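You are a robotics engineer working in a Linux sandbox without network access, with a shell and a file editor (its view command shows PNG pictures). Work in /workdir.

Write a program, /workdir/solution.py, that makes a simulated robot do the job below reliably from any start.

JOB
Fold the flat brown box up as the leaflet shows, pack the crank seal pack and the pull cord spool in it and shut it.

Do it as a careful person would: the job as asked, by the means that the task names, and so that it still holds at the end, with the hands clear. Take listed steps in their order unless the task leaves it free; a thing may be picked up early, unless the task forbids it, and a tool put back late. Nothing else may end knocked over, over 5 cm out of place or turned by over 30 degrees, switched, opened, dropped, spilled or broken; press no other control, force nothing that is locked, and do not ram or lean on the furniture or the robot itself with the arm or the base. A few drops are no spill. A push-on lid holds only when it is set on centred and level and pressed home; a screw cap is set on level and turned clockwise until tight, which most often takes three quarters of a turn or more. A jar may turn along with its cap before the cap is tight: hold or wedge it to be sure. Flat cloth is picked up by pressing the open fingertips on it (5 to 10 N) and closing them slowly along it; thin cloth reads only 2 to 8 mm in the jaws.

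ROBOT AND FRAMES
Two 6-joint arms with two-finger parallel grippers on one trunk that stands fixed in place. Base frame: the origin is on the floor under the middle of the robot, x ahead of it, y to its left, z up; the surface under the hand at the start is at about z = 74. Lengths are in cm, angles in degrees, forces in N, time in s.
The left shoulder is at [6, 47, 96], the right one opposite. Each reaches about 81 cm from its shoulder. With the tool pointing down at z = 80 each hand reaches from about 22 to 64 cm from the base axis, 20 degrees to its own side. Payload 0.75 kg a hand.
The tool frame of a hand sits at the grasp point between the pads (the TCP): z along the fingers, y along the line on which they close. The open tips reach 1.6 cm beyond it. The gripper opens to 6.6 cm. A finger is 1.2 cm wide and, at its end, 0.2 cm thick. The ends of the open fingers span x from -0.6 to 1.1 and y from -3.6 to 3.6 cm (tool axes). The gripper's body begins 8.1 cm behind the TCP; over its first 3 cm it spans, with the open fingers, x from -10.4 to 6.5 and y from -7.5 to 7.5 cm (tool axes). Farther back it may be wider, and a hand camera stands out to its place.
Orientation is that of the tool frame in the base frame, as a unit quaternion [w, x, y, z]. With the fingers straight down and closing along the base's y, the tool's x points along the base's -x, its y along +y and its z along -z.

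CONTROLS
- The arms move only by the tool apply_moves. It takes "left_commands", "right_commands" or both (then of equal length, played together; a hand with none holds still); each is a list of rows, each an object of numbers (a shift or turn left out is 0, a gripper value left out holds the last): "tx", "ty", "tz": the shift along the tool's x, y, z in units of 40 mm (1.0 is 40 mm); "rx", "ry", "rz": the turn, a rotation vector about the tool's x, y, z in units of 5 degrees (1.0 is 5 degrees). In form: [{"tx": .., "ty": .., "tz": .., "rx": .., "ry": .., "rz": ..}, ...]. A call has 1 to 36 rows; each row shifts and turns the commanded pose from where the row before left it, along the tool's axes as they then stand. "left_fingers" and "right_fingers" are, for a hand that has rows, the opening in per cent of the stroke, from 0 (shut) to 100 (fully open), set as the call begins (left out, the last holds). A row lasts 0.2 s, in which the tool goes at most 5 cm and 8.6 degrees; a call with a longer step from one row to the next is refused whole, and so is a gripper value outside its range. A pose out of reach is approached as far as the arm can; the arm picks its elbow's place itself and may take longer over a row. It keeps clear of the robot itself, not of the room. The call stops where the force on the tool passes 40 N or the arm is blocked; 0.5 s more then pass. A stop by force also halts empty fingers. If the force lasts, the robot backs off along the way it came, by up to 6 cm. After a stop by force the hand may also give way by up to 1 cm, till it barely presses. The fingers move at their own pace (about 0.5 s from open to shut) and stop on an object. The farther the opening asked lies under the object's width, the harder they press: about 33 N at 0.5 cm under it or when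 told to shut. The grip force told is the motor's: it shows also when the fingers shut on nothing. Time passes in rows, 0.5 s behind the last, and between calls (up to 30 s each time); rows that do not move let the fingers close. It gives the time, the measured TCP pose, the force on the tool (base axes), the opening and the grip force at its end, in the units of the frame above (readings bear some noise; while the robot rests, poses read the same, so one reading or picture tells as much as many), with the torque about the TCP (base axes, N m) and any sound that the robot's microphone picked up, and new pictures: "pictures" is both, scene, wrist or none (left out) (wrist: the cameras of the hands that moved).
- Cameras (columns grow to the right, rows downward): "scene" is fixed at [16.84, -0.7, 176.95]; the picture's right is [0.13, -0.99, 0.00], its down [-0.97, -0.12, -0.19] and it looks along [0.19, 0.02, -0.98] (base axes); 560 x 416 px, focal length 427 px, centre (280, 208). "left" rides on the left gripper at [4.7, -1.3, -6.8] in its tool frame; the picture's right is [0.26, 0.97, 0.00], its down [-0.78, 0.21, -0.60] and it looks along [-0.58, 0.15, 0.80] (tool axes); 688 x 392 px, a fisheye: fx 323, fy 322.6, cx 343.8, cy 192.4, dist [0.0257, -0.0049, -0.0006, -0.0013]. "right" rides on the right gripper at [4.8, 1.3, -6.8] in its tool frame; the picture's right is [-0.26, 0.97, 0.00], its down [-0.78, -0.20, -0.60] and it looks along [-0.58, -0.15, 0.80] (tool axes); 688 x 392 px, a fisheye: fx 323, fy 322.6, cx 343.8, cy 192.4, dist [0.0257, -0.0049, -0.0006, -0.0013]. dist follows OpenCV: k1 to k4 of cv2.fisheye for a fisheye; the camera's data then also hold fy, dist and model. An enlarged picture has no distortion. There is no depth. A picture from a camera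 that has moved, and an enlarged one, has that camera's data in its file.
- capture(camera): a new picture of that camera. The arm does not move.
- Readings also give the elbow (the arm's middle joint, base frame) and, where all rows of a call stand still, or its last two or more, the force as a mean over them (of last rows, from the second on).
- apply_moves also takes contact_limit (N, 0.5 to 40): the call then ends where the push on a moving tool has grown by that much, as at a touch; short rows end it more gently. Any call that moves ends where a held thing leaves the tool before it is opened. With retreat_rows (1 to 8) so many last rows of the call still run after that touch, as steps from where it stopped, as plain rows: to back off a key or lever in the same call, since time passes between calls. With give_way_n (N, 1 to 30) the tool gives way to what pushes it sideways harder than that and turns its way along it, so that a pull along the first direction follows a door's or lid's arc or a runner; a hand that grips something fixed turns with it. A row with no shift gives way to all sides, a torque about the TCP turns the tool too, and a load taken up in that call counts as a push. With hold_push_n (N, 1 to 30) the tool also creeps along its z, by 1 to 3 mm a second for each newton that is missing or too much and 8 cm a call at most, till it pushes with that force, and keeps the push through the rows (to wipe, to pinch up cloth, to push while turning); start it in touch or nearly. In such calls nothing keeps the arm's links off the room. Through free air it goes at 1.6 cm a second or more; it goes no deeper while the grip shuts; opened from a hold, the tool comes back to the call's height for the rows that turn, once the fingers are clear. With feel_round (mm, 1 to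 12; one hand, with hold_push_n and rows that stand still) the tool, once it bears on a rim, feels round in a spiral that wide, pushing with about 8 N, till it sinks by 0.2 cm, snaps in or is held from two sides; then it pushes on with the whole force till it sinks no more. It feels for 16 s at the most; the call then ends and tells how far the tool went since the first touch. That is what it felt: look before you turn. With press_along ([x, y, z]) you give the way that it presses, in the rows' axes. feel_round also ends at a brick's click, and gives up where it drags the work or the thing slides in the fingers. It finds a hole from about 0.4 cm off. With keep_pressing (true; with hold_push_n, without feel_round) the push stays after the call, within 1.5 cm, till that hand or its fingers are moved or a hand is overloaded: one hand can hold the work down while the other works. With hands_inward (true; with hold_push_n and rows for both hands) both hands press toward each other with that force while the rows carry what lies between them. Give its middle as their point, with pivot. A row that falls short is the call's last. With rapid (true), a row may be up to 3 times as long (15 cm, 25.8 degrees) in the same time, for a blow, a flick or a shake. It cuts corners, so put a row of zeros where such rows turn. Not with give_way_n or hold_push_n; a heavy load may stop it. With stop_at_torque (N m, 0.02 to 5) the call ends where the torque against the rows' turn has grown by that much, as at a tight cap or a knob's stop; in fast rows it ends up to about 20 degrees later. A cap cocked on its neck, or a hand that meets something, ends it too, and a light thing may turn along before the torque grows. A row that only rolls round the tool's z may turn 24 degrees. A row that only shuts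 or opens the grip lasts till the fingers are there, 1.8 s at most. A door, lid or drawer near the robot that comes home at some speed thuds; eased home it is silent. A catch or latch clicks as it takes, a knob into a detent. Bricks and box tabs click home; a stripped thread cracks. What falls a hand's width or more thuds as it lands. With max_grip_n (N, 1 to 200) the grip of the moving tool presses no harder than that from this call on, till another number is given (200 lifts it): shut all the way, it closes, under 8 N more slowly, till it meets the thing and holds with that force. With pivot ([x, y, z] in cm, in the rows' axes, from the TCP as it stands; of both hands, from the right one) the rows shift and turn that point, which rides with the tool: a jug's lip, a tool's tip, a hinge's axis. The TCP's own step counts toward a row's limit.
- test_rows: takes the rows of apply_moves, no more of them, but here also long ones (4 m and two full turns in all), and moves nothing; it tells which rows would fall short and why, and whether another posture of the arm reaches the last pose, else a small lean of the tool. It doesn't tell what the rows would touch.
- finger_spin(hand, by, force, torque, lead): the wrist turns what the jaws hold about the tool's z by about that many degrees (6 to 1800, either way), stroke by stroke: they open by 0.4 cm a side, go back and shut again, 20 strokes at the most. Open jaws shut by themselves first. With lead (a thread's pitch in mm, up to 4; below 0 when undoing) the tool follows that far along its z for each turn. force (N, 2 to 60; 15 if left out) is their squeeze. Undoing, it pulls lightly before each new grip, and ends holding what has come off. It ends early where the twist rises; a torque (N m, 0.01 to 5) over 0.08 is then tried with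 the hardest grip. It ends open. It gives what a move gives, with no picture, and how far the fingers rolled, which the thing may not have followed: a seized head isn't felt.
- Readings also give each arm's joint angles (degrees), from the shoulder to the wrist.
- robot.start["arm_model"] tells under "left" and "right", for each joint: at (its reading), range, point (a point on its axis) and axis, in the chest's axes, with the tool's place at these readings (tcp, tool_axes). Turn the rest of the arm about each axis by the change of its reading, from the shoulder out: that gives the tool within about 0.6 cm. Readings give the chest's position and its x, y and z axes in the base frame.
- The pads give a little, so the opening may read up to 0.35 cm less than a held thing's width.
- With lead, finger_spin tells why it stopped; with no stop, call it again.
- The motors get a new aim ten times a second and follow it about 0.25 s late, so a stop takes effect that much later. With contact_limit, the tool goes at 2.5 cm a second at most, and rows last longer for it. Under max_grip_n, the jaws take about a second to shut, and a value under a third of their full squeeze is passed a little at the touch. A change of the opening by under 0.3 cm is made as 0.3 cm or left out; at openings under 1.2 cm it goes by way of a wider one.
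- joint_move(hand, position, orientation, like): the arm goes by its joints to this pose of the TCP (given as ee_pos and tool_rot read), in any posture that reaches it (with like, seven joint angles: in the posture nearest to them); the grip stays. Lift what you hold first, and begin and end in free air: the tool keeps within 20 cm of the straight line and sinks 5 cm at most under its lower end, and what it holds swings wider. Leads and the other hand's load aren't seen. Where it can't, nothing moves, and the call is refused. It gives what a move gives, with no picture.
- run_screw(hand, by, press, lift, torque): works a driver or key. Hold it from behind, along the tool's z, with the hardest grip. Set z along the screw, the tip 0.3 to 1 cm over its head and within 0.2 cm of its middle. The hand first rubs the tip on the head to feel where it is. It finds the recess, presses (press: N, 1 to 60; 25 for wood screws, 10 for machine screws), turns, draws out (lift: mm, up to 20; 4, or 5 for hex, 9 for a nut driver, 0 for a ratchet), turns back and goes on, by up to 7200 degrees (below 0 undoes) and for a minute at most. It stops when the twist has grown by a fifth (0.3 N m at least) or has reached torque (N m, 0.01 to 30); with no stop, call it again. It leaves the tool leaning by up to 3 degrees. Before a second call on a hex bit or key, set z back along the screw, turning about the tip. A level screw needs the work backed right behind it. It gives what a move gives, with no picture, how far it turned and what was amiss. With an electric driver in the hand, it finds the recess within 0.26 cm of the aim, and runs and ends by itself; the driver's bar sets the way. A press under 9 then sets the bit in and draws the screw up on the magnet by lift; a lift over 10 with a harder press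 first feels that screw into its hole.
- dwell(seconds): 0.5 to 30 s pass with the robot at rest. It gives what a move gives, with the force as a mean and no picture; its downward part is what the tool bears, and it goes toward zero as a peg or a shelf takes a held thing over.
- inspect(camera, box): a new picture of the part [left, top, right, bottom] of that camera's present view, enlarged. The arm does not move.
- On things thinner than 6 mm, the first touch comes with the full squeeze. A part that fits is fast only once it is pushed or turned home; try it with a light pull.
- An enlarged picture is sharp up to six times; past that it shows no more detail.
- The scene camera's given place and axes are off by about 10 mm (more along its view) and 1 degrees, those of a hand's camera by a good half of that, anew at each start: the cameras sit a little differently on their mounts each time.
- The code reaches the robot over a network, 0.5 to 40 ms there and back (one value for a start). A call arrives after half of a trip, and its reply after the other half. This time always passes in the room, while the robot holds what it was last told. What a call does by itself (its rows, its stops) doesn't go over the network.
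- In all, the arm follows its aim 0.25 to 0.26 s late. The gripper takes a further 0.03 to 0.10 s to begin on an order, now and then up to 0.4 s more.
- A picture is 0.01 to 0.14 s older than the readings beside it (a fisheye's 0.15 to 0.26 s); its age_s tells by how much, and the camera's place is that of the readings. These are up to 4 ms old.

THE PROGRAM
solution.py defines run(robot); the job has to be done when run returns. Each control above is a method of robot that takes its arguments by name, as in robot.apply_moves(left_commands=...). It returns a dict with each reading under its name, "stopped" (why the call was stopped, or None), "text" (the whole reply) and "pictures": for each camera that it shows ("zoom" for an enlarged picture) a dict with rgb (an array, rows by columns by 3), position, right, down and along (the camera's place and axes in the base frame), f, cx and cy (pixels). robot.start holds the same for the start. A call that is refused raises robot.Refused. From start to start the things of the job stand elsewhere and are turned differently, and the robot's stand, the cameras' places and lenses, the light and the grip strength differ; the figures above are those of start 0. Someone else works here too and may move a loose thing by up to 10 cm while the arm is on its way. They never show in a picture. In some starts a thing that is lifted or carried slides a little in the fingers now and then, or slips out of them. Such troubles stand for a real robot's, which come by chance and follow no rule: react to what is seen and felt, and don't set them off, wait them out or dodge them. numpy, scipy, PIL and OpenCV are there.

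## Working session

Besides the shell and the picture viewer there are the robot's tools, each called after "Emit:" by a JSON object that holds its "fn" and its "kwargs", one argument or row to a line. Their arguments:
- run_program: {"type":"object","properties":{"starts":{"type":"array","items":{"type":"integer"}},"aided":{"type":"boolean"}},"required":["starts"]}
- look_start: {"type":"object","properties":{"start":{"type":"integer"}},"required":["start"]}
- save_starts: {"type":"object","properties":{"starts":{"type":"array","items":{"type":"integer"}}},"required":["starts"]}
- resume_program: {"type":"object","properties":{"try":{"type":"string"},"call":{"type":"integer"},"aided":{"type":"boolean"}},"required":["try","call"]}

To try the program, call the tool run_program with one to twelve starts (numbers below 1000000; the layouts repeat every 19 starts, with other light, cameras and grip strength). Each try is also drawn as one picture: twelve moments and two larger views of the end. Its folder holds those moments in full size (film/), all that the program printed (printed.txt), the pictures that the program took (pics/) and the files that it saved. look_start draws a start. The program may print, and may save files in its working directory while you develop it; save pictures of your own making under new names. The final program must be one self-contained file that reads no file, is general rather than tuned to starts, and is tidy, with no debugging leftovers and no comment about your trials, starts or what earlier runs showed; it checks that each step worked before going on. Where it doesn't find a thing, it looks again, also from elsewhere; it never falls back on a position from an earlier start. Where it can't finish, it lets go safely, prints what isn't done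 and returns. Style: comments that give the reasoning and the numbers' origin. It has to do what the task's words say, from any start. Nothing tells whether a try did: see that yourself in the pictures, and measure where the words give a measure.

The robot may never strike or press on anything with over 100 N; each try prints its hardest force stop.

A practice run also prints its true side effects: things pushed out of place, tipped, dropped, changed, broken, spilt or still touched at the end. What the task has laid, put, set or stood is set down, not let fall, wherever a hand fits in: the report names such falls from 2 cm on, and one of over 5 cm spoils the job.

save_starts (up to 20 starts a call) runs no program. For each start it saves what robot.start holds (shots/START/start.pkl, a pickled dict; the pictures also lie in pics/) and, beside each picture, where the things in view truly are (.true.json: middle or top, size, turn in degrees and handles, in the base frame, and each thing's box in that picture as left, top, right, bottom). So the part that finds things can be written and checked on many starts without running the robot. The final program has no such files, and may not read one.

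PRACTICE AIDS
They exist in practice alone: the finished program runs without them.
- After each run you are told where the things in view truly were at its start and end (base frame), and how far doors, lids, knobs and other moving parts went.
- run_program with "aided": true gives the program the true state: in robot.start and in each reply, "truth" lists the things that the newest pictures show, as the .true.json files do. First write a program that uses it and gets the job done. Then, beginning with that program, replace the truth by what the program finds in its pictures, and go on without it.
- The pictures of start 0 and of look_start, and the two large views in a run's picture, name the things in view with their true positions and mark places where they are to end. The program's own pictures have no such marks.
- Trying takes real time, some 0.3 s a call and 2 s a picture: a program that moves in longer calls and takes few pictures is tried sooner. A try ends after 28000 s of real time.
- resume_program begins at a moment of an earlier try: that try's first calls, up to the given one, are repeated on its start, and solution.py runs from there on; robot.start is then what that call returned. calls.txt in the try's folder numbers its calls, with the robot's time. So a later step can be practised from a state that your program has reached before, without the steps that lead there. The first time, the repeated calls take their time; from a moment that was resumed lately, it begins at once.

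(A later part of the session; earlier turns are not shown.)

```bash
cd /workdir && cat src/l_job.py src/dev.py; cat dev/mk.sh; cat dev/ed.py
```

```text
from k_move import *  #dev


# ---------------------------------------------------------------- the job

class Job:
    def __init__(self, robot):
        self.rig = Rig(robot)
        self.scene, self.room = self.rig.scene, self.rig.room
        self.eyes, self.planner = Eyes(self.rig), Planner(self.rig)
        self.porter = Porter(self.rig, self.eyes, self.planner)
        self.todo = all_steps()

    def begin(self):
        self.eyes.survey()
        # The leaflet leaves it free which side goes up first.
        orders = self.todo, self.todo[2:4] + self.todo[:2] + self.todo[4:]
        self.todo = min(orders, key=lambda steps: self.planner.plan(steps, self.scene.angles, self.scene.place)[0])

    def work(self):
        while self.todo:
            step = self.todo[0]
            checkpoint(self)  #dev
            (self.pack if step.name in CORNERS else self.fold)(step)
            self.todo.pop(0)

    def attempt(self, action, *arguments):
        """Do something that may go wrong. If it does, the hands let go and the answer is None."""
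        try:
            return action(*arguments) or True
        except (Trouble, self.rig.robot.Refused) as trouble:
            print("Trouble:", trouble)
            log("TROUBLE", trouble)  #dev
            self.rig.free_hands()

    def arrange(self, step):
        """Slide the box and move things aside till a step can be done; returns its ways and their costs."""
        planner, slides = self.planner, 0
        for _ in range(14):
            place, angles = self.scene.place.copy(), self.scene.angles
            cost, places, aside = planner.plan(self.todo, angles, place)
            weighed = planner.weigh(step, angles, place[None])
            costs = planner.without(weighed, [step.name])[:, 0]
            log("PLAN", round(cost, 2), places[0], aside, costs)  #dev
            # A slide that ended near its target, or the third one, has done enough if the step is in reach.
            if costs.min() < np.inf and (places[0] is place and not aside or slides and apart(places[0], place) < 2 or slides > 2):
                return weighed[0], costs
            if cost == np.inf:
                break
            if aside:
                self.porter.park(aside[0], places)
            elif (apart(places[0], place) > 0.8 and planner.without(planner.weigh(step, angles, places[0][None]), [step.name]).min() < np.inf
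                  and self.porter.slide(places[0], places)):
                slides += 1
            else:
                planner.rule_out(step, places[0], 2.2)
        raise Trouble(f"no place found for the box from which to {step.title}")

    def press(self, held):
        """Hold the box down in the given way, or let it go; False if things weren't where they were thought to be."""
        rig = self.rig
        if held is not rig.holding:
            rig.let_go()
            if held:
                rig.approach(held, self.scene.place)
                if not self.eyes.look(held.hand):
                    return False
                rig.holding = held
                rig.perform(held, self.scene.place)
        return True

    def set_up(self, step, failures):
        """Bring the box and the hands to a step's start. Returns the number of the way chosen and its act."""
        for _ in range(5):
            ways, costs = self.arrange(step)
            number = int(np.argmin([cost + 0.4 * failures.count(i) for i, cost in enumerate(costs)]))
            held, act = ways[number]
            log("WAY", number, act.hand, costs[number])  #dev
            failures.append(number)
            if self.press(held):
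                self.rig.approach(act, self.scene.place)
                if self.eyes.look(*act.starts):
                    return step.ways(self.scene.angles)[number][1]
            failures.pop()
        raise Trouble("the box does not stay where it is seen")

    def gain(self, step, changes=()):
        return step.gain({**self.scene.angles, "clicks": self.rig.clicks, **dict(changes)})

    def fold(self, step):
        """Do a step of the leaflet, measure what came of it, and do it again till that is enough."""
        scene, tried = self.scene, []
        for _ in range(step.tries):
            if self.gain(step) >= step.wanted:
                return
            act = self.attempt(self.set_up, step, tried)
            if not act:
                self.eyes.look()
                continue
            before, reached = scene.angles, self.gain(step)
            went = self.attempt(self.rig.perform, act, scene.place.copy(), self.eyes.confirm)
            felt = went and step.within is None and self.gain(step, step.result) >= step.wanted
            scene.loosen(0.7 if went else 5, [crease for crease, angle in before.items() if angle > 5])
            scene.unsettle(0.6, 1.5)
            for crease, angle in step.result.items():
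                change = angle - before[crease]
                if went and (felt or step.within):
                    scene.expect(crease, angle, 2 if felt else max(6, abs(change) / 2.5))
                else:
                    scene.expect(crease, angle - change / 2, max(6, abs(change) / 2))
            if felt and step.result is LOCKED:
                scene.lock(LOCKED)
            self.eyes.look(*act.starts)
            self.eyes.measure(step.creases, step.within or 8)
            if went and self.gain(step) > reached + 0.2 * step.wanted:
                tried.pop()    # a way that gains ground has not failed
            log("RESULT", step.name, went, round(self.gain(step), 1))  #dev
        if self.gain(step) < step.least:
            raise Trouble(f"failed to {step.name}")

    def put_in(self, step):
        self.rig.let_go()
        self.eyes.look()
        self.arrange(step)
        name, place = step.name, self.scene.place
        u, v, turn = SPOTS_IN_BOX[name]
        goal = vec(*placed(place[None], vec(u, v, 0)[None])[0, 0, :2], place[2] + turn, 0)
        # If no one grip reaches both the thing and the box, it is first set down on the way.
        # If it cannot even be picked up, the box is in the hand's way and has to go farther off.
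        if not (self.porter.carry(name, goal[None]) or self.porter.park(name, [place])):
            thing = self.room.things[name]
            self.planner.rule_out(step, thing, norm(thing[:2] - place[:2]) + 4, np.inf)

    def pack(self, step):
        """Put a thing in the box, and again if it is not then seen on its spot."""
        name = step.name
        for tries_left in reversed(range(step.tries)):
            self.attempt(self.put_in, step)
            p, R = compose(invert(on_table(self.scene.place)), on_table(self.room.things[name]))
            u, v, turn = SPOTS_IN_BOX[name]
            skew = (name == PACK) * abs(sind(atan2d(R[1, 0], R[0, 0]) - turn))
            corners = p + CORNERS[name] @ R.T
            log("PACKED", name, p, skew)  #dev
            # Within 1 cm of its spot it leaves room for the other thing; at the least it must clear the wings and the flap.
            clear = (np.abs(corners[:, 0]) < 7.6).all() and (np.abs(corners[:, 1] - 0.5) < 6.4).all()
            if clear and (norm(p[:2] - (u, v)) + 5 * skew < 1.2 or tries_left < 3 or name == SPOOL):
                del self.room.things[name]
                return
        raise Trouble(f"failed to pack the {name}")


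def run(robot):
    job = Job(robot)
    if job.attempt(job.begin):
        job.attempt(job.work)
    job.attempt(job.rig.clear_away)
    if job.todo:
        print("Not done:", "; ".join(step.title for step in job.todo))
    else:
        print("The box is folded, packed and shut.")
"""development hooks: logging, truth, checkpoints"""
import numpy as np,pickle,json,builtins,cv2,os,time,traceback
np.set_printoptions(precision=2,suppress=True,linewidth=250)
def log(*a):
    with open('log.txt','a') as f: print(*a,file=f)
builtins.log=log
NAMES={'front wall':'front','wall top':'top','inner wall':'inner','back wall':'back','lid wing':'wing','lid flap':'flap'}
class Proxy:
    def __init__(s,robot,n0=0):
        s._r=robot; s.start=robot.start; s.Refused=robot.Refused; s.n=n0; s.T={}; s.A={}; s.fresh=set(); s.t=robot.start.get('time_s',0); s.note(robot.start)
    def note(s,r):
        s.t=r.get('time_s',s.t)
        for t in r.get('truth') or []:
            s.T[t['name']]=t
            if 'now' in t and t['name'].startswith('flat'):
                n=t['name'][15:]; m='+' if n.startswith('right') else '-' if n.startswith('left') else ''
                n=n.replace('right ','').replace('left ',''); n=NAMES.get(n,n)+m; s.A[n]=t['now']; s.fresh.add(n)
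    def place(s,name='flat brown box'):
        t=s.T.get(name); return None if t is None else np.array([*t['centre'][:2],t['yaw']])
    def __getattr__(s,k):
        f=getattr(s._r,k)
        def call(**kw):
            s.n+=1; r=f(**kw); s.note(r); return r
        return call
def short(n): return n.replace('front ear','fe').replace('back ear','be')
def trace(rig,paths):
    from f_rig import compose,invert,on_table,TIP
    r=rig.reply; ex=[l[:200] for l in r['text'].split('\n') if not l.startswith(('left_','right_','time_s','chest','left joints','right joints','stops so','truth'))and l.strip()]
    s='#%d t%.0f n%d'%(rig.robot.n,r['time_s'],len(next(iter(paths.values()))))
    for h in paths:
        a=rig.arms[h]; B=invert(on_table(rig.scene.place)); p,R=compose(B,a.true_pose(a.goal)); g=p+R@TIP
        s+=f' {h[0].upper()}{g} e{(lambda t:t[0]+t[1]@TIP)(compose(B,a.true_pose()))-g} F{np.round(B[1]@a.force).astype(int)} o{a.opening:.1f}'
    rb=rig.robot; old=getattr(rb,'oldA',{}) if 'oldA' in rb.__dict__ else {}
    ch={short(k):v for k,v in rb.A.items() if abs(v-old.get(k,0))>1}
    if ch: s+=' '+' '.join('%s=%.0f'%kv for kv in ch.items()); rb.oldA={**old,**{k:v for k,v in rb.A.items() if short(k) in ch}}
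    P=rb.place()
    if P is not None and ('oldP' not in rb.__dict__ or np.abs((P-rb.oldP)/(1,1,4)).max()>.29): s+=' box%s'%P; rb.oldP=P
    log(s,*ex)
builtins.trace=trace
def overlay(v,state,name=None):
    from f_rig import silhouette,match_silhouette,nudge,CREASES,ANGLES
    pose=nudge(v.box_pose(state),v.slack); A=dict(zip(CREASES,state[ANGLES])); im=(255*(v.picture.rgb/255).clip(0,1)**.75).astype('u1')
    for x in silhouette(v.picture,pose,A)[2]: cv2.circle(im,tuple(np.int32(np.round(x))),1,(255,0,0),-1)
    for x in match_silhouette(v.picture,pose,A,2)[2]: cv2.circle(im,tuple(np.int32(np.round(x))),1,(0,255,0),-1)
    if name: os.makedirs('ov',exist_ok=True); cv2.imwrite('ov/'+name+'.jpg',im[...,::-1])
    return im
def dev_seen(eyes,views,state,cov,surprise,fitting,misfit):
    from f_rig import PLACE,ANGLES,CREASES,INDEX
    rb=eyes.rig.robot; P=rb.place(); sd=np.sqrt(np.diag(cov))
    s='SEEN #%d %s s%d fit%d mis%.1f %s'%(rb.n,'+'.join(v.camera[0].upper() for v in views),surprise,fitting,misfit,state[PLACE])
    if P is not None: s+=' d%s'%(state[PLACE]-P)
    for c in CREASES:
        a=state[INDEX[c]]; t=rb.A.get(c); was=eyes.scene.doubt(c)
        if was>2.9 or abs(a-eyes.scene.state[INDEX[c]])>1.5 or (t is not None and abs(a-t)>2.5): s+=' %s %.1f~%.1f'%(short(c),a,sd[INDEX[c]])+('(%.1f)'%t if t is not None else '')
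    log(s,'cpu%.0f'%time.process_time())
    for v in views: overlay(v,state,'%04d_%d%s'%(rb.n,surprise,v.camera))
builtins.dev_seen=dev_seen
def dev_spotted(eyes,name,views,found):
    P=eyes.rig.robot.place(name); old=eyes.room.things.get(name)
    if len(views)>1 or old is None or found and found[1]>.45 and np.linalg.norm((found[0]-old)[:2])>1:
        log('SPOT #%d'%eyes.rig.robot.n,name[-5:],'+'.join(v.camera[0].upper() for v in views),found and (found[0],round(float(found[1]),2)),P)
builtins.dev_spotted=dev_spotted
def checkpoint(job):
    rig=job.rig; rb=rig.robot; os.makedirs('cp',exist_ok=True)
    d=dict(state=job.scene.state,cov=job.scene.cov,arms={h:a.__dict__ for h,a in rig.arms.items()},room=job.room.__dict__,clicks=rig.clicks,holding=rig.holding,todo=[s.name for s in job.todo],parked=job.planner.parked,locked=job.scene.locked,n=rb.n,T=rb.T,A=rb.A)
    pickle.dump(d,open('cp/%d.pkl'%rb.n,'wb'))
    log('\nSTEP',job.todo[0].name,'call',rb.n,'t%.0f'%rb.t,'cpu%.0f'%time.process_time(),{short(k):round(v) for k,v in rb.A.items() if abs(v)>1})
builtins.checkpoint=checkpoint
def resume(robot,run,call):
    from l_job import Job,all_steps
    d=pickle.load(open(f'/workdir/runs/{run}/cp/{call}.pkl','rb')); rb=Proxy(robot,call); now=rb.start
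    rb.start=pickle.load(open(f'/workdir/runs/{run}/start.pkl','rb')); pickle.dump(rb.start,open('start.pkl','wb'))
    job=Job(rb); rig=job.rig; rb.T={**d['T'],**rb.T}; rb.A={**d['A'],**rb.A}
    for h,a in rig.arms.items(): a.__dict__.update({k:v for k,v in d['arms'][h].items() if k!='rest'})
    job.scene.adopt(d['state']); job.scene.cov=d['cov']; job.room.__dict__.update(d['room']); rig.clicks=d['clicks']; rig.holding=d['holding']; job.planner.parked=d['parked']; job.scene.locked=d.get('locked',set())
    S={s.name:s for s in all_steps()}; job.todo=[S[n] for n in d['todo']]; return job
def main(robot,run=None,call=None,steps=None,fresh=None):
    import l_job
    if robot.start['time_s']<.5 and run is not None: run,steps=None,fresh
    try:
        if run is None:
            pickle.dump({k:v for k,v in robot.start.items()},open('start.pkl','wb')); rb=Proxy(robot)
            if steps is None: return l_job.run(rb)
            job=l_job.Job(rb); job.attempt(job.begin)
        else:
            if not isinstance(run,str):
                T=lambda r,c: float([l.split()[1] for l in open(f'/workdir/runs/{r}/calls.txt') if l.split()[0]==str(c)][0])
                run,call=min(run,key=lambda rc: abs(T(*rc)-robot.start['time_s']))
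            job=resume(robot,run,call)
        stop=len(job.todo)-(99 if steps is None else steps); real=checkpoint
        def cp(j):
            real(j)
            if len(j.todo)<=stop: raise SystemExit
        builtins.checkpoint=cp
        try: job.attempt(job.work); job.attempt(job.rig.clear_away); print('left',len(job.todo)); job.rig.take(job.rig.robot.dwell(seconds=20)); job.rig.views('scene'); log('FINAL',job.rig.robot.A)
        except SystemExit: pass
    except Exception:
        log(traceback.format_exc()); print(traceback.format_exc()[-600:])
    finally: log('END cpu%.0f'%time.process_time())
# usage: mk.sh "args of dev.main"   -> dev solution.py working on a frozen copy of src
n=$(date +%H%M%S); mkdir -p /workdir/frozen; rm -rf /workdir/frozen/$n; cp -r /workdir/src /workdir/frozen/$n
cat > /workdir/solution.py <<F
import sys
sys.path.insert(0,'/workdir/frozen/$n')
import dev
def run(robot): dev.main(robot,$1)
F
def sub(f,a,b,n=1):
    p='/workdir/src/'+f; s=open(p).read(); assert s.count(a)>=1,(f,a[:60]); open(p,'w').write(s.replace(a,b) if n==0 else s.replace(a,b,n))
def between(f,a,b,new):
    p='/workdir/src/'+f; s=open(p).read(); i=s.index(a); j=len(s) if b is None else s.index(b,i); open(p,'w').write(s[:i]+new+s[j:])
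```

```bash
cd /workdir && cat dev/sum.sh; for s in 5 8 12; do echo == $s; grep -n -B7 "TROUBLE" runs/058_start$s/log.txt | grep -v "^--" | cut -c1-260 | head -48; done
```

```text
# usage: sum.sh NNN  -> short account of each start
for d in /workdir/runs/$1_start*; do echo "== $(basename $d) $(tail -1 $d/log.txt)"; grep -E "^(RESULT|TROUBLE|ASTRAY|PACKED|SLIDE|CARRY|Trace)|^SEEN.* s[12] " $d/log.txt | awk '/^RESULT/{printf "%s%s ", ($(NF-1)=="True"?"":"!"), $NF; next} /^SLIDE/{printf "S "; next} /^CARRY/{printf "C "; next} /^SEEN/{printf "<%s %s %s> ",$2,$4,$6; next} {printf "[%s] ", substr($0,1,110)}'; echo; done
== 5
101-PLAN 3.16 [ 38.18   5.5  -30.39] () [0.09 0.36  inf  inf 0.17 0.44  inf  inf 0.25 0.52  inf  inf 0.33 0.6   inf  inf]
102-WAY 0 left 0.09337578813836223
103-#116 t228 n1 L[-11.99   1.63   9.77] e[-0.11  0.05  0.07] F[-6  1  1] o6.6
104-SEEN #119 S+L s0 fit181 mis0.0 [ 38.2    5.47 -30.4 ] d[ 0.2  -0.13 -0.4 ] side- 8.1~3.1(6.1) cpu50
105-#120 t231 n4 L[-11.54   1.63   1.97] e[-0.16  0.06  0.05] F[-2  1  2] o6.6
106-#121 t232 n3 L[-11.54   1.63   0.77] e[-0.11  0.13  0.05] F[-8  4  8] o6.6
107-#122 t234 n5 L[-11.14   1.63   0.77] e[ 0.63 -0.28  0.42] F[ 2 -1  0] o6.6 side-=9 box[ 38.3   5.  -31. ] stopped in row 5 (right hand): the force on the tool passed its limit at 40 N (the readings are from after the stop); the commanded pose is now the me
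108:TROUBLE the left hand was stopped (stopped in row 5 (right hand): the force on the tool passed its limit at 40 N (the readings are from after the stop); the commanded pose is now the measured one)
423-WAY 0 right 0.0
424-#450 t756 n12 L[0.  4.5 9. ] e[-0.06 -0.22  0.3 ] F[-6  4  2] o0.0
425-SEEN #453 S+L s0 fit181 mis20.3 [34.17 -0.8  -7.58] d[ 0.17 -0.8   0.42] front 78.1~0.7(50.8) top 8.3~5.5(21.0) inner -18.5~5.6(67.4) fe+ 90.1~6.0(87.8) side- 81.1~0.3(91.5) fe- 97.0~7.4(88.4) cpu111
426-SEEN #453 S+L s1 fit181 mis20.3 [34.17 -0.83 -7.59] d[ 0.17 -0.83  0.41] front 78.1~0.7(50.8) top 8.3~5.5(21.0) inner -18.5~5.6(67.4) fe+ 90.1~6.0(87.8) side- 81.1~0.3(91.5) fe- 97.0~7.4(88.4) cpu112
427-SEEN #453 S+L s2 fit185 mis20.8 [34.27 -0.17 -7.46] d[ 0.27 -0.17  0.54] front 75.4~2.5(50.8) top 8.1~11.9(21.0) inner -15.4~11.7(67.4) back 5.6~3.9(4.4) lid -1.7~4.8(-1.7) flap -1.9~5.6(0.6) side+ 90.4~0.5(89.6) fe+ 87.2~11.4(87.8) be+ 84.7~14.4(86.2) win
428-#454 t764 n12 L[-9.39 35.34 32.52] e[-0.04 -0.35 -0.03] F[ 5 -2  2] o6.6
429-SEEN #456 S s0 fit213 mis0.2 [34.13 -0.77 -7.5 ] d[ 0.13 -0.77  0.5 ] front 78.0~0.7(50.8) top 8.3~5.5(21.0) inner -18.5~5.6(67.4) fe+ 90.1~6.0(87.8) side- 81.1~0.3(91.5) fe- 97.0~7.4(88.4) cpu114
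430:TROUBLE the box does not stay where it is seen
431-SEEN #458 S s0 fit212 mis0.2 [34.14 -0.71 -7.52] d[ 0.14 -0.71  0.48] front 77.9~0.7(50.8) top 8.1~5.5(21.0) inner -18.2~5.5(67.4) fe+ 90.1~6.0(87.8) side- 81.1~0.3(91.5) fe- 97.0~7.4(88.4) cpu115
432:TROUBLE failed to roll the front wall over the ears
== 8
106-#121 t264 n4 R[ 3.5 -3.   1.5] e[-0.18  0.17  0.02] F[-3 -5  3] o0.0
107-#122 t267 n11 R[ 3.5 -3.   0.3] e[-0.17  0.18  0.05] F[ 9 16 22] o0.0
108-#123 t273 n30 L[-12.01   1.77   9.86] e[0.38 0.09 0.17] F[1 0 2] o6.6
109-SEEN #126 S+L s0 fit284 mis2.3 [ 37.83   1.87 -15.15] d[ 0.63 -0.13 -0.15] fe+ -20.2~0.7(-36.7) cpu67
110-#127 t276 n4 L[-11.61   1.77   2.06] e[0.2  0.19 0.04] F[-3  3  3] o6.6
111-#128 t277 n3 L[-11.61   1.77   0.86] e[0.24 0.19 0.04] F[-5  6  9] o6.6
112-#129 t279 n5 L[-11.21   1.77   0.86] e[0.33 0.28 0.01] F[1 0 0] o6.6 box[ 37.4   1.7 -16. ] stopped in row 5 (right hand): the force on the tool passed its limit at 40 N (the readings are from after the stop); the commanded pose is now the measured one
113:TROUBLE the left hand was stopped (stopped in row 5 (right hand): the force on the tool passed its limit at 40 N (the readings are from after the stop); the commanded pose is now the measured one)
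330-#356 t631 n7 R[-0.   -5.45  4.23] e[-0.26 -0.36 -0.59] F[-3 -7  4] o6.6 fe+=90 inner=27 top=77 fe-=90
331-#357 t632 n3 R[-0.   -5.41  4.05] e[-0.16 -0.26 -0.38] F[-4 -8  4] o5.7 inner=29 top=82
332-#358 t634 n3 R[-0.   -5.71  3.32] e[-0.15 -0.23 -0.23] F[-3 -7  4] o4.8 side+=90 side-=90 fe+=91 inner=32 top=96 fe-=91
333-#359 t635 n3 R[-0.   -6.2   2.54] e[-0.12 -0.03 -0.09] F[-4 -7  5] o3.9 front=89 fe+=90 inner=47 top=97 fe-=90
334-#360 t637 n3 R[-0.   -6.79  2.08] e[-0.14  0.11  0.07] F[-1  1  2] o2.8 inner=61 stopped in row 3 (right hand): the held thing left the tool; the commanded pose is now the measured one
335-#361 t638 n1 L[0.04 4.28 0.3 ] e[-0.13  0.24  0.03] F[-2  6 30] o0.0 R[-0.   -6.79  2.08] e[-0.14 -0.06 -0.09] F[3 6 4] o2.8 inner=63
336-#362 t638 n14 R[-0.   -7.33  2.7 ] e[-0.17  0.58 -0.62] F[-2 -3  2] o2.1 inner=69 top=93 stopped in row 2 (left hand): the force on the tool passed its limit at 40 N (the readings are from after the stop); the commanded pose is now the measured one
337:TROUBLE the right hand was stopped (stopped in row 2 (left hand): the force on the tool passed its limit at 40 N (the readings are from after the stop); the commanded pose is now the measured one)
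394-#427 t734 n3 R[-0.   -6.2   2.54] e[-0.08  1.24  2.63] F[ -6 -10  20] o4.7 front=87 inner=97 top=13
395-#428 t735 n3 R[-0.   -6.79  2.08] e[-0.06  1.81  3.08] F[-5 -4 21] o4.7
396-#429 t738 n13 R[-0.   -7.33  2.7 ] e[-0.12  1.83  2.53] F[ 1 10  2] o4.3 front=84 top=17 fe-=116
397-#430 t739 n4 R[-0.   -7.33  2.7 ] e[-0.16  1.65  2.54] F[1 7 6] o4.4 front=82 inner=92 top=22 fe-=114
398-#431 t740 n3 R[-0.   -7.33  2.5 ] e[-0.1   1.58  2.7 ] F[-1  5 28] o4.3 fe-=112
399-#432 t741 n3 R[-0.   -7.33  2.3 ] e[-0.09  1.61  2.87] F[ 0  8 34] o4.3
400-#433 t742 n3 R[-0.   -7.33  2.1 ] e[-0.16  1.62  3.05] F[-2 -2  1] o4.8 inner=72 top=42 stopped in row 2 (right hand): the force on the tool passed its limit at 44 N (the readings are from after the stop); the commanded pose is now the measured one
401:TROUBLE the right hand was stopped (stopped in row 2 (right hand): the force on the tool passed its limit at 44 N (the readings are from after the stop); the commanded pose is now the measured one)
443-#482 t815 n14 L[-25.87  14.26  32.47] e[-0.1  -0.17 -0.12] F[ 0  0 -4] o6.6
444-#483 t818 n12 R[  1.14 -39.79  32.44] e[-0.02  0.13 -0.16] F[5 2 2] o6.6
445-#484 t824 n10 R[ 9.1  -8.41 16.4 ] e[-0.35  0.02  0.36] F[-10  -7   1] o6.6
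446-SEEN #487 S+R s0 fit326 mis23.2 [34.57  3.69 -8.07] d[ 0.47 -0.81 -0.07] front 95.5~0.3(51.4) top 68.2~4.1(42.7) inner -29.9~4.5(66.5) back 0.1~0.1(3.3) fe+ 91.4~0.4(88.3) be+ 76.7~1.3(87.7) fe- 92.2~0.6(88.8) be- 91.9~1.6(88.1) cpu118
447-SEEN #487 S+R s1 fit328 mis24.1 [34.74  3.75 -8.18] d[ 0.64 -0.75 -0.18] front 95.6~0.3(51.4) top 68.2~4.2(42.7) inner -29.7~4.5(66.5) back 0.1~0.1(3.3) fe+ 91.4~0.4(88.3) be+ 76.7~1.3(87.7) fe- 92.2~0.6(88.8) be- 92.6~1.7(88.1) cpu119
448-SEEN #487 S+R s2 fit429 mis2.4 [34.7   4.34 -7.94] d[ 0.6  -0.16  0.06] front 52.4~0.9(51.4) top 56.0~6.9(42.7) inner 52.2~7.1(66.5) back 3.2~0.9(3.3) lid -1.7~1.1(-1.6) flap 0.5~0.8(0.0) side+ 87.8~0.5(86.8) fe+ 92.2~14.9(88.3) be+ 77.3~13.5(87.7) wing+ 0
449-RESULT roll the front wall over the ears True 0
450:TROUBLE failed to roll the front wall over the ears
== 12
141-#157 t322 n1 R[-11.54  -1.63   9.77] e[-0.16  0.03  0.04] F[-7 -2  0] o6.6
142-SEEN #160 S+R s0 fit289 mis0.2 [38.71  5.8  35.41] d[0.11 0.3  0.41] cpu74
143-#161 t326 n6 R[-11.54  -1.63   2.21] e[0.04 0.05 0.04] F[1 0 3] o6.6
144-#162 t330 n17 R[-5.36 -1.63  5.14] e[ 0.05 -0.    0.06] F[-10  -3   3] o6.6 side-=93
145-#163 t337 n42 R[-1.46 -1.63  3.01] e[-0.41  0.1   0.49] F[-19  -3  19] o6.6 side-=143 be-=-59 fe-=-18
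146-#164 t339 n42 R[-1.46 -1.63  3.01] e[-0.37  0.1   0.51] F[-18  -6  19] o6.6
147-#165 t340 n16 R[-8.27 -1.63  9.77] e[ 6.38  0.16 -5.38] F[-10  -3   2] o6.6 side-=130 be-=-43 fe-=-6 box[38.8  6.3 39. ] stopped in row 3 (left hand): the force on the tool passed its limit at 44 N (the readings are from after the stop); the commanded pose
148:TROUBLE the right hand was stopped (stopped in row 3 (left hand): the force on the tool passed its limit at 44 N (the readings are from after the stop); the commanded pose is now the measured one)
```

```bash
cd /workdir && cat src/j_eyes.py src/e_scene.py
```

```text
from i_plan import *  #dev


# ---------------------------------------------------------------- looking

# Points to look at when searching the table; each picture takes in some 25 cm round its point.
SEARCH_POINTS = ((36, 10), (34, -18), (50, -15), (34, 32), (48, 12), (34, -38))


class Eyes:
    """Keeps track of the box and the two things, and looks from elsewhere when they don't show."""

    def __init__(self, rig):
        self.rig, self.scene, self.room = rig, rig.scene, rig.room
        self.first = dict(rig.latest)

    def tour(self, *points):
        """Views of the table: by the fixed camera with the hands aside, then by the hands' cameras."""
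        self.rig.clear_away()
        yield self.rig.views("scene")
        for x, y in (*points, *SEARCH_POINTS):
            hand = "left" if y > 8 else "right"
            self.rig.retire(OTHER[hand])
            if self.go_to_view((hand, q) for q in self.rig.viewpoints(hand, vec(x, y, TABLE), 32)):
                yield self.rig.views("scene", hand)

    def go_to_view(self, options):
        """Take the first of some viewpoints (hand, motor angles) to which there is a way; returns its hand."""
        for hand, q in itertools.islice(options, 4):
            with contextlib.suppress(Trouble):
                self.rig.travel(hand, q)
                return hand

    def survey(self):
        """Find everything, and measure the arms' errors on the flat blank."""
        rig, room, shots = self.rig, self.room, []
        unmounted = [hand for hand in HANDS if not self.scene.learn_mount(self.first[hand])]
        room.leaflet = find_leaflet(rig.shots([self.first["scene"]]))
        for views in self.tour():
            shots += rig.shots(views)
            room.table, place = find_table(shots), find_blank(shots)
            if room.table and place is not None:
                self.scene.state[PLACE] = place
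                if self.recognise(views, WIDE_REACHES):
                    break
        else:
            raise Trouble("the flat box is nowhere to be seen")
        seen = views + [view for hand in HANDS for view in self.calibrate(hand, hand in unmounted)]
        rig.clear_away()
        seen += rig.views("scene")
        room.table = find_table(rig.shots(seen))
        leaflet = find_leaflet(rig.shots(seen[-1:]))
        room.leaflet = room.leaflet if leaflet is None else leaflet
        for name in CORNERS:
            self.find(name, seen[-1])

    def calibrate(self, hand, unmounted):
        """Five pictures of the blank, each from where it tells most, bring a hand's error under 2 mm."""
        self.rig.retire(OTHER[hand])
        targets = placed(self.scene.place[None], vec((0, -12, 0), (0, 3, 0), (0, 20, 0)))[0]
        options, good = self.promises([hand], targets), []
        for _ in range(8):
            known = np.linalg.inv(self.scene.cov)
            options.sort(key=lambda option: -np.linalg.slogdet(known + option[1])[1])
            if self.go_to_view(where for where, _ in options):
                views = self.rig.views(hand)
                unmounted = unmounted and not self.scene.learn_mount(views[0])
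                good += views * self.recognise(views, WIDE_REACHES)
            options = options[1:]
            if len(good) == 5:
                break
        if len(good) < 3:
            raise Trouble(f"the {hand} hand's camera does not make out the box")
        return good

    def promises(self, hands, targets):
        """Viewpoints (hand, motor angles) on these targets, each with the information that it should give."""
        found, state = [], self.scene.state
        for hand, target in itertools.product(hands, targets):
            for q in self.rig.viewpoints(hand, target):
                view = copy.copy(self.first[hand])
                view.q, picture = q, view.picture
                outline = silhouette(picture, view.box_pose(state), self.scene.angles)
                # Only what stands out against the table counts, and not what the black fingers hide.
                behind = picture.on_plane(outline[2], TABLE, view.world_pose(state))
                clear = ((outside_by(self.room.table, behind) < 0) & (self.room.leaflet_gaps(behind) > 0)
                         & (picture.sample(picture.light, outline[2]) > 110))
                found.append(((hand, q), self.scene.evidence(view, state, [part[clear] for part in outline], 0.5)[0]))
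        return found

    def recognise(self, views, reaches=REACHES):
        """Bring the box's place and creases up to date; False if these pictures don't show it."""
        scene, known = self.scene, self.scene.cov.copy()
        arms = {hand: arm_balls(arm, arm.q, arm.opening) for hand, arm in self.rig.arms.items()}
        backdrops = [self.room.backdrop(*shot, np.vstack([balls for hand, balls in arms.items() if hand != view.camera]))
                     for view, shot in zip(views, self.rig.shots(views))]
        # The box is sought as expected, then as moved by someone, at last with other creases too.
        for surprise in range(3):
            if surprise == 1:
                scene.unsettle(8, 25)
            if surprise == 2:
                scene.loosen(15, CREASES)
            state, cov, fitting = scene.fit(views, reaches, scene.search(views, backdrops, surprise > 0))
            misfit = scene.misfit(views, backdrops, state)
            dev_seen(self, views, state, cov, surprise, fitting, misfit)  #dev
            if fitting >= 25 and misfit < 20:
                scene.adopt(state)
                scene.cov = cov
                return True
        scene.cov = known
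        return False

    def look(self, *hands):
        """Look at the box with the fixed camera and these hands'; True if all is where it was thought to be."""
        before, things = self.scene.place.copy(), dict(self.room.things)
        self.scene.unsettle(0.35, 1)
        views = self.rig.views("scene", *hands)
        if not self.recognise(views):
            if not any(self.recognise(views) for views in self.tour(before[:2])):
                raise Trouble("the box cannot be made out")
            return False
        for name, old in things.items():
            new = self.spot(name, views[:1])
            # Things are moved by up to 10 cm; a likeness farther off is something else.
            if new is not None and apart(new, old, 10) > 1.5 and norm(new[:2] - old[:2]) < 12:
                self.room.things[name] = new
        if apart(self.scene.place, before) > 1.3:
            self.rig.let_go()
            return False
        return all(self.room.things[name] is old for name, old in things.items())

    def confirm(self, expected):
        """With the hands at work: Trouble if a crease is seen to be over 20 degrees short (crease: angle, spread)."""
        for crease, (angle, spread) in expected.items():
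            self.scene.expect(crease, angle, spread)
        self.scene.unsettle(0.6, 1.5)
        self.recognise(self.rig.views("scene", *HANDS))
        for crease, (angle, _) in expected.items():
            if self.scene.angles[crease] < angle - 20:
                raise Trouble(f"the {crease} has not gone where it should")

    def measure(self, creases, within):
        """Look at creases from up to three better viewpoints, till they are known to within so many degrees."""
        for _ in range(3):
            worst = max(creases, key=self.scene.doubt)
            if self.scene.doubt(worst) <= within:
                return
            self.rig.clear_away()
            target = placed(self.scene.place[None], panel_middle(self.scene.angles, worst)[None])[0]
            known, i = np.linalg.inv(self.scene.cov), INDEX[worst]
            options = sorted(self.promises(HANDS, target), key=lambda option: np.linalg.inv(known + option[1])[i, i])
            hand = self.go_to_view(where for where, _ in options)
            if hand:
                self.recognise(self.rig.views("scene", hand))

    def floor(self, place):
        """How far over the table a thing lies at this place: it may be on card."""
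        p, R = on_table(self.scene.place)
        gaps = card_gaps((vec(*place[:2], TABLE + CARD)[None] - p) @ R, self.scene.angles)
        return CARD if min(gaps.values()) < 0.2 else 0.0

    def spot(self, name, views):
        """Where these views show a thing, with its turn taken as near as can be to the last; or None."""
        old = self.room.things.get(name)
        found = find_thing(name, self.rig.shots(views), self.room.table, 0 if old is None else self.floor(old), old)
        dev_spotted(self, name, views, found)  #dev
        if found and found[1] > 0.45:
            place = found[0]
            if old is not None:
                place[2] = old[2] + (name == PACK) * ((place[2] - old[2] + 90) % 180 - 90)
            return place

    def find(self, name, *views):
        """Find a thing in these views, else all over the table."""
        points = [place[:2] for place in (self.room.things.get(name), self.scene.place) if place is not None]
        for attempt in itertools.chain([views] if views else [], self.tour(*points)):
            place = self.spot(name, attempt)
            if place is not None:
                self.room.things[name] = place
                return
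        raise Trouble(f"the {name} is nowhere to be seen")
from d_card import *  #dev


# ---------------------------------------------------------------- what is known

N_ERRORS = len(ERROR_SPREAD)
PART = {"left": slice(0, N_ERRORS), "right": slice(N_ERRORS, 2 * N_ERRORS),
        "scene": slice(2 * N_ERRORS, 2 * N_ERRORS + 6)}
PLACE = slice(2 * N_ERRORS + 6, 2 * N_ERRORS + 9)
ANGLES = slice(PLACE.stop, PLACE.stop + len(CREASES))
INDEX = {crease: ANGLES.start + i for i, crease in enumerate(CREASES)}
# What the error model leaves unexplained in a single picture (cm, degrees): play in the joints.
PICTURE_SPREAD = vec(0.08, 0.08, 0.08, 0.2, 0.2, 0.2)
# Edges are sought within so many pixels, pass by pass; wider while the arms' errors aren't known.
REACHES, WIDE_REACHES = (8, 5, 3, 2), (24, 16, 10, 6, 4, 2.5)


@functools.lru_cache(8)
def folded_rims(angles):
    return folded(RIMS, dict(zip(CREASES, angles)))


class View:
    """A picture, the camera that took it and, for a hand's camera, the arm's angles then."""

    def __init__(self, camera, data, arm=None, gain=1):
        self.camera, self.picture, self.arm = camera, Picture(data, gain), arm
        self.q = arm.q.copy() if arm else None
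        self.slack = np.zeros(6)

    def world_pose(self, state):
        errors = state[PART[self.camera]]
        return self.arm.camera_pose(self.q, errors) if self.arm else nudge(self.picture.pose, errors)

    def box_pose(self, state):
        return compose(invert(on_table(state[PLACE])), self.world_pose(state))

    def distance(self, state):
        """How far away the card in this picture is, for the most part."""
        points, pose = np.vstack(folded_rims(tuple(state[ANGLES]))), self.box_pose(state)
        pixels, away = self.picture.project(points, pose), np.linalg.norm(points - pose[0], axis=1)
        shown = (pixels > 0).all(1) & (pixels < self.picture.light.shape[::-1]).all(1)
        return np.percentile(away[shown] if shown.any() else away, 15)

    def pixel_area(self, state):
        """The card that a pixel covers at half size, cm2."""
        return (2 * self.distance(state) / self.picture.f[0]) ** 2

    def shadow(self, state):
        """The box's silhouette in the picture at half size."""
        mask, pose = np.zeros(self.picture.light[::2, ::2].shape, np.uint8), self.box_pose(state)
        pixels = self.picture.project(np.vstack(folded_rims(tuple(state[ANGLES]))), pose)
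        for rim in np.split(np.int32(np.clip(pixels, -5000, 5000) * 4), RIM_ENDS):
            cv2.fillPoly(mask, [rim], 1, shift=3)
        return mask


class Scene:
    """A Kalman filter over the errors of arms and cameras, the box's place and its creases."""

    def __init__(self, arms):
        self.arms = arms
        self.state = np.zeros(ANGLES.stop)
        self.cov = np.diag(np.r_[ERROR_SPREAD, ERROR_SPREAD, 1, 1, 1.5, 1, 1, 1, 3, 3, 4,
                                 [0.2] * len(CREASES)] ** 2)
        self.locked = set()    # creases that the front wall's tabs hold fast
        self.adopt(self.state)

    def adopt(self, state):
        self.state = state
        for hand, arm in self.arms.items():
            arm.errors = state[PART[hand]]

    @property
    def place(self):
        return self.state[PLACE]

    @property
    def angles(self):
        return dict(zip(CREASES, self.state[ANGLES]))

    def doubt(self, crease):
        return self.cov[INDEX[crease], INDEX[crease]] ** 0.5

    def expect(self, crease, angle, spread):
        """Forget what was known of a crease: it has been moved to about this angle."""
        i = INDEX[crease]
        self.state[i], self.cov[i], self.cov[:, i] = angle, 0, 0
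        self.cov[i, i] = spread ** 2

    def lock(self, angles):
        for crease, angle in angles.items():
            self.expect(crease, angle, 0.5)
            self.locked.add(crease)

    def loosen(self, spread, creases):
        """These creases may have moved by about this much."""
        for crease in set(creases) - self.locked:
            self.cov[INDEX[crease], INDEX[crease]] += spread ** 2

    def unsettle(self, shift, turn, place=None):
        """The box may have slid and turned by about this much (from `place`, if given)."""
        if place is not None:
            self.state[PLACE] = place
        self.cov[PLACE, PLACE] += np.diag(vec(shift, shift, turn) ** 2)

    def learn_mount(self, view):
        found = fit_mount(view.picture, view.arm)
        if found is None:
            return False
        seen, information = found
        rows = np.eye(len(self.state))[PART[view.camera]][6:12]
        # The finger's measured shape is itself good to about 0.3 mm and 0.2 degrees.
        noise = np.linalg.inv(information + 1e-3 * np.eye(6)) + np.diag(vec(0.03, 0.03, 0.05, 0.2, 0.2, 0.2) ** 2)
        gain = self.cov @ rows.T @ np.linalg.inv(rows @ self.cov @ rows.T + noise)
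        self.adopt(self.state + gain @ (seen - rows @ self.state))
        self.cov = self.cov - gain @ rows @ self.cov
        return True

    def evidence(self, view, state, matches, scale):
        """One picture's normal equations on the state, with its own slack eliminated."""
        panel, local, seen, normals = matches
        base = view.box_pose(state)

        def residuals(y):
            shifts, turns = stacked(dict(zip(CREASES, y[6:])))
            points = shifts[panel] + np.einsum("nij,nj->ni", turns[panel], local)
            return ((view.picture.project(points, nudge(base, y[:6])) - seen) * normals).sum(1)

        r, J = jacobian(residuals, np.r_[view.slack, state[ANGLES]])
        H, g = robust_step(r, J, scale)
        chain = np.zeros((len(H), len(state)))
        chain[6:, ANGLES] = np.eye(len(CREASES))
        for i in np.r_[PART[view.camera], PLACE]:
            p, R = view.box_pose(state + 1e-3 * (np.arange(len(state)) == i))
            chain[:6, i] = np.r_[p - base[0], rotvec(R @ base[1].T)] / 1e-3
        own = np.diag(1 / PICTURE_SPREAD ** 2)
        inverse, pull, link = np.linalg.inv(H[:6, :6] + own), g[:6] + own @ view.slack, H[:6] @ chain
        return (chain.T @ H @ chain - link.T @ inverse @ link, chain.T @ g - link.T @ inverse @ pull,
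                lambda step: view.slack - inverse @ (pull + link @ step), r)

    def fit(self, views, reaches, state):
        """Fit the outline to the pictures, seeking its edges within fewer and fewer pixels.

        Returns the state, its covariance, and how many outline points fit within a pixel or so.
        """
        prior = np.linalg.inv(self.cov)
        for view in views:
            view.slack = np.zeros(6)
        # Close by, the same error is so many more pixels.
        zooms = [np.clip(22 / view.distance(state), 1, 3) for view in views]
        for reach in reaches:
            angles = dict(zip(CREASES, state[ANGLES]))
            matches = [match_silhouette(v.picture, nudge(v.box_pose(state), v.slack), angles, reach * zoom)
                       for v, zoom in zip(views, zooms)]
            for _ in range(2):
                parts = [self.evidence(v, state, m, max(0.5, reach / 5) * zoom) for v, m, zoom in zip(views, matches, zooms)]
                H = prior + sum(p[0] for p in parts)
                step = -np.linalg.solve(H, prior @ (state - self.state) + sum(p[1] for p in parts))
                state = state + step
                for view, part in zip(views, parts):
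                    view.slack = part[2](step)
        return state, np.linalg.inv(H), sum((np.abs(p[3]) < 1.2).sum() for p in parts)

    def search(self, views, backdrops, wide):
        """A first guess of the state: the one whose silhouette covers most card and least table.

        Unlike the fit of the outline this cannot lock on to a wrong edge. With `wide`, the box
        is sought up to 12 cm and 40 degrees from where it was.
        """
        spread = np.sqrt(np.diag(self.cov))
        cm2 = [view.pixel_area(self.state) for view in views]

        def score(state):
            # A standard deviation away from what is expected costs as much as 1 cm2 of card.
            covered = sum(k * b[v.shadow(state) > 0].sum() for v, b, k in zip(views, backdrops, cm2))
            return covered - (((state - self.state) / spread) ** 2).sum()

        def changed(state, where, value):
            state = state.copy()
            state[where] = value
            return state

        state = self.state
        if wide:
            places = self.place + grid(np.arange(-12, 13, 3), np.arange(-12, 13, 3), np.arange(-40, 41, 10))
            state = max((changed(state, PLACE, place) for place in places), key=score)
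        steps = np.zeros(len(state))
        for view in views:
            steps[PART[view.camera]][3:6] = np.where(spread[PART[view.camera]][3:6] > 1.2, 2, 0)
        steps[PLACE] = np.where(spread[PLACE] > 0.3, (1, 1, 2), 0)
        for _ in range(2):
            state = climb(score, state, steps, 2)
            for i in np.r_[ANGLES][spread[ANGLES] > 2]:
                reach = np.arange(-3, 3.01, min(0.5, 3 / spread[i])) * spread[i]
                state = max((changed(state, i, a) for a in np.clip(self.state[i] + reach, -60, 125)), key=score)
        return state

    @staticmethod
    def misfit(views, backdrops, state):
        """Table seen inside the silhouette and card seen round it, in cm2, in the worst of the pictures."""
        areas = []
        for view, backdrop in zip(views, backdrops):
            inner = view.shadow(state)
            near, far = (cv2.dilate(inner, np.ones((k, k), np.uint8)) for k in (5, 25))
            wrong = (backdrop[cv2.erode(inner, np.ones((5, 5), np.uint8)) > 0] < 0).sum() + (backdrop[far > near] > 0).sum()
            areas.append(wrong * view.pixel_area(state))
        return max(areas)
```

```bash
cd /workdir && sed -n 86,100p runs/058_start5/log.txt | cut -c1-240; echo; sed -n 132,141p runs/058_start12/log.txt | cut -c1-240;  sed -n 148,170p runs/058_start12/log.txt | cut -c1-260
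```

```text
WAY 0 left 0.06093186043606381
#97 t200 n12 R[ 3.5 -3.   9. ] e[0.07 0.01 0.17] F[-2 -8  1] o0.0
SEEN #100 S+R s0 fit203 mis2.9 [ 37.93   5.94 -29.18] d[ 0.23 -0.16 -0.18] cpu47
#101 t203 n4 R[ 3.5 -3.   1.5] e[-0.02  0.25  0.28] F[ 0 -5  3] o0.0
#102 t205 n11 R[ 3.5 -3.   0.3] e[-0.06 -0.01  0.01] F[ 3 18 21] o0.0
#103 t212 n30 L[-11.99   1.63   9.77] e[-0.24 -0.04  0.17] F[1 0 3] o6.6
SEEN #106 S+L s0 fit178 mis0.0 [ 37.9    5.82 -29.39] d[ 0.3  -0.08 -0.39] cpu48
#107 t215 n4 L[-11.59   1.63   1.97] e[-0.25 -0.11 -0.05] F[-3  1  2] o6.6
#108 t216 n3 L[-11.59   1.63   0.77] e[-0.09 -0.02  0.06] F[-1  1  8] o6.6
#109 t218 n5 L[-11.19   1.63   0.77] e[0.32 0.13 0.17] F[-17   3   0] o6.6 box[ 37.8   5.8 -30. ]
#110 t222 n19 L[-10.42   1.63   3.65] e[1.44 0.13 0.77] F[-2  1 -4] o6.6 side-=6
#111 t224 n7 L[-12.09   1.63   2.77] e[0.02 0.02 0.06] F[ 6 -2 -3] o6.6
#112 t225 n4 L[-12.09   1.63   9.77] e[-0.14  0.03  0.08] F[-1  0 -4] o6.6
SEEN #115 S+L s0 fit182 mis0.0 [ 38.18   5.5  -30.39] d[ 0.18 -0.1  -0.39] side- 9.6~3.8(6.1) cpu49
RESULT lift the near side True 9.6

#151 t315 n25 R[-7.77 -1.63  4.9 ] e[ 0.05 -0.07 -0.19] F[-11  -2   3] o6.6 side-=61 box[38.6  5.5 35. ]
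#152 t318 n10 R[-12.09  -1.63   2.77] e[ 0.04  0.03 -0.08] F[ 7  2 -4] o6.6 side-=30
#153 t319 n4 R[-12.09  -1.63   9.77] e[-0.11  0.03 -0.15] F[ 1  0 -4] o6.6
SEEN #156 S+R s0 fit281 mis0.2 [38.7   5.83 35.41] d[0.1  0.33 0.41] side- 30.6~0.6(30.1) cpu73
RESULT lift the near side True 30.6

STEP fold up the near side call 156 t320 cpu73 {'side-': 30, 'side+': 91, 'be+': -34, 'fe+': -34}
PLAN 2.66 [38.7   5.83 35.41] () [ inf  inf 0.67  inf  inf  inf 0.75 0.21  inf  inf 0.83 0.29  inf  inf 0.91 0.37]
WAY 7 right 0.2084790203832782
#157 t322 n1 R[-11.54  -1.63   9.77] e[-0.16  0.03  0.04] F[-7 -2  0] o6.6
TROUBLE the right hand was stopped (stopped in row 3 (left hand): the force on the tool passed its limit at 44 N (the readings are from after the stop); the commanded pose is now the measured one)
#166 t343 n13 L[3.17 3.06 9.24] e[ 0.07 -0.03 -0.12] F[ 0 -4 -4] o0.0 be-=-32
SEEN #169 S+R s0 fit223 mis0.0 [39.05  6.53 39.92] d[ 0.15  0.13 -0.08] side+ 90.8~0.4(91.0) side- 112.5~0.4(129.0) fe- -4.0~0.5(-6.0) be- -25.8~1.2(-32.3) cpu76
RESULT fold up the near side None 112.5

STEP fold in the far front ear call 169 t344 cpu76 {'side-': 129, 'be-': -32, 'fe-': -6, 'side+': 91, 'be+': -34, 'fe+': -34}
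PLAN 2.74 [35.  -2.   7.5] () [inf inf inf inf inf inf inf inf]
SLIDE [39.05  6.53 39.92] -> [35.  -2.   7.5] [35.  -2.   7.5] 22 ('left', array([-6.22,  1.59,  6.02])) []
#170 t350 n15 R[-34.07 -26.34  32.38] e[ 0.11  0.06 -0.5 ] F[ 5 -2  2] o6.6 side-=84 box[40.   7.5 42. ]
#171 t356 n27 L[-4.69  2.    9.71] e[ 0.36  0.15 -0.01] F[ 0 -1  2] o3.0
SEEN #174 S+L s0 fit186 mis22.7 [39.95  7.51 42.21] d[-0.05  0.01  0.21] side- 112.3~0.4(83.7) be- -25.8~1.2(-32.2) cpu78
SEEN #174 S+L s1 fit188 mis22.5 [40.06  7.67 42.34] d[0.06 0.17 0.34] side- 112.4~0.4(83.7) be- -25.8~1.2(-32.2) cpu79
SEEN #174 S+L s2 fit255 mis0.0 [40.04  7.68 42.3 ] d[0.04 0.18 0.3 ] front 0.4~1.0(0.0) top 4.5~8.9(-0.0) inner -6.0~8.8(-0.0) back 2.7~2.4(0.0) lid -2.9~3.4(-0.0) flap -3.9~6.0(-0.0) side+ 90.9~0.5(90.8) fe+ -33.1~0.8(-33.5) be+ -36.9~3.5(-33.5) wing+ 0.1~15.
PLAN 2.77 [35.  -2.   7.5] () [inf inf inf inf inf inf inf inf]
SLIDE [40.04  7.68 42.3 ] -> [35.  -2.   7.5] [35.  -2.   7.5] 24 ('left', array([-9.24,  1.59,  6.47])) []
#175 t363 n4 L[-9.6   2.   10.46] e[ 0.29  0.07 -0.16] F[3 9 0] o3.0
SEEN #178 S+L s0 fit305 mis0.1 [40.13  7.53 42.36] d[0.13 0.03 0.36] top 6.9~8.5(-0.0) inner -8.4~8.2(-0.0) lid -1.5~1.3(-0.0) flap -3.3~4.8(-0.0) be+ -34.3~0.5(-33.5) wing+ 0.1~3.0(0.1) wing- 0.1~14.7(0.0) cpu83
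#179 t367 n4 L[-9.09  2.    4.88] e[ 0.25 -0.01 -0.02] F[ 0 -2  3] o3.0
#180 t368 n3 L[-9.09  2.    4.88] e[ 0.27 -0.   -0.15] F[-2 -3  8] o0.2
#181 t373 n23 L[-16.52   3.25   4.88] e[ 0.4  -0.1  -0.07] F[3 7 2] o0.2 box[35.2 -1.8  8. ]
#182 t375 n3 L[-9.09  2.    4.88] e[ 0.25  0.09 -0.06] F[ 0  3 -1] o3.0
#183 t376 n4 L[-9.6   2.   10.46] e[ 0.15  0.17 -0.01] F[ 0  0 -4] o3.0
SEEN #186 S+L s0 fit346 mis1.6 [35.28 -1.74  7.76] d[0.18 0.16 0.76] top 6.8~8.3(-0.0) inner -8.3~8.0(-0.0) flap -2.1~3.1(-0.0) wing+ 0.3~2.2(0.1) wing- 2.5~11.1(0.0) cpu84
```

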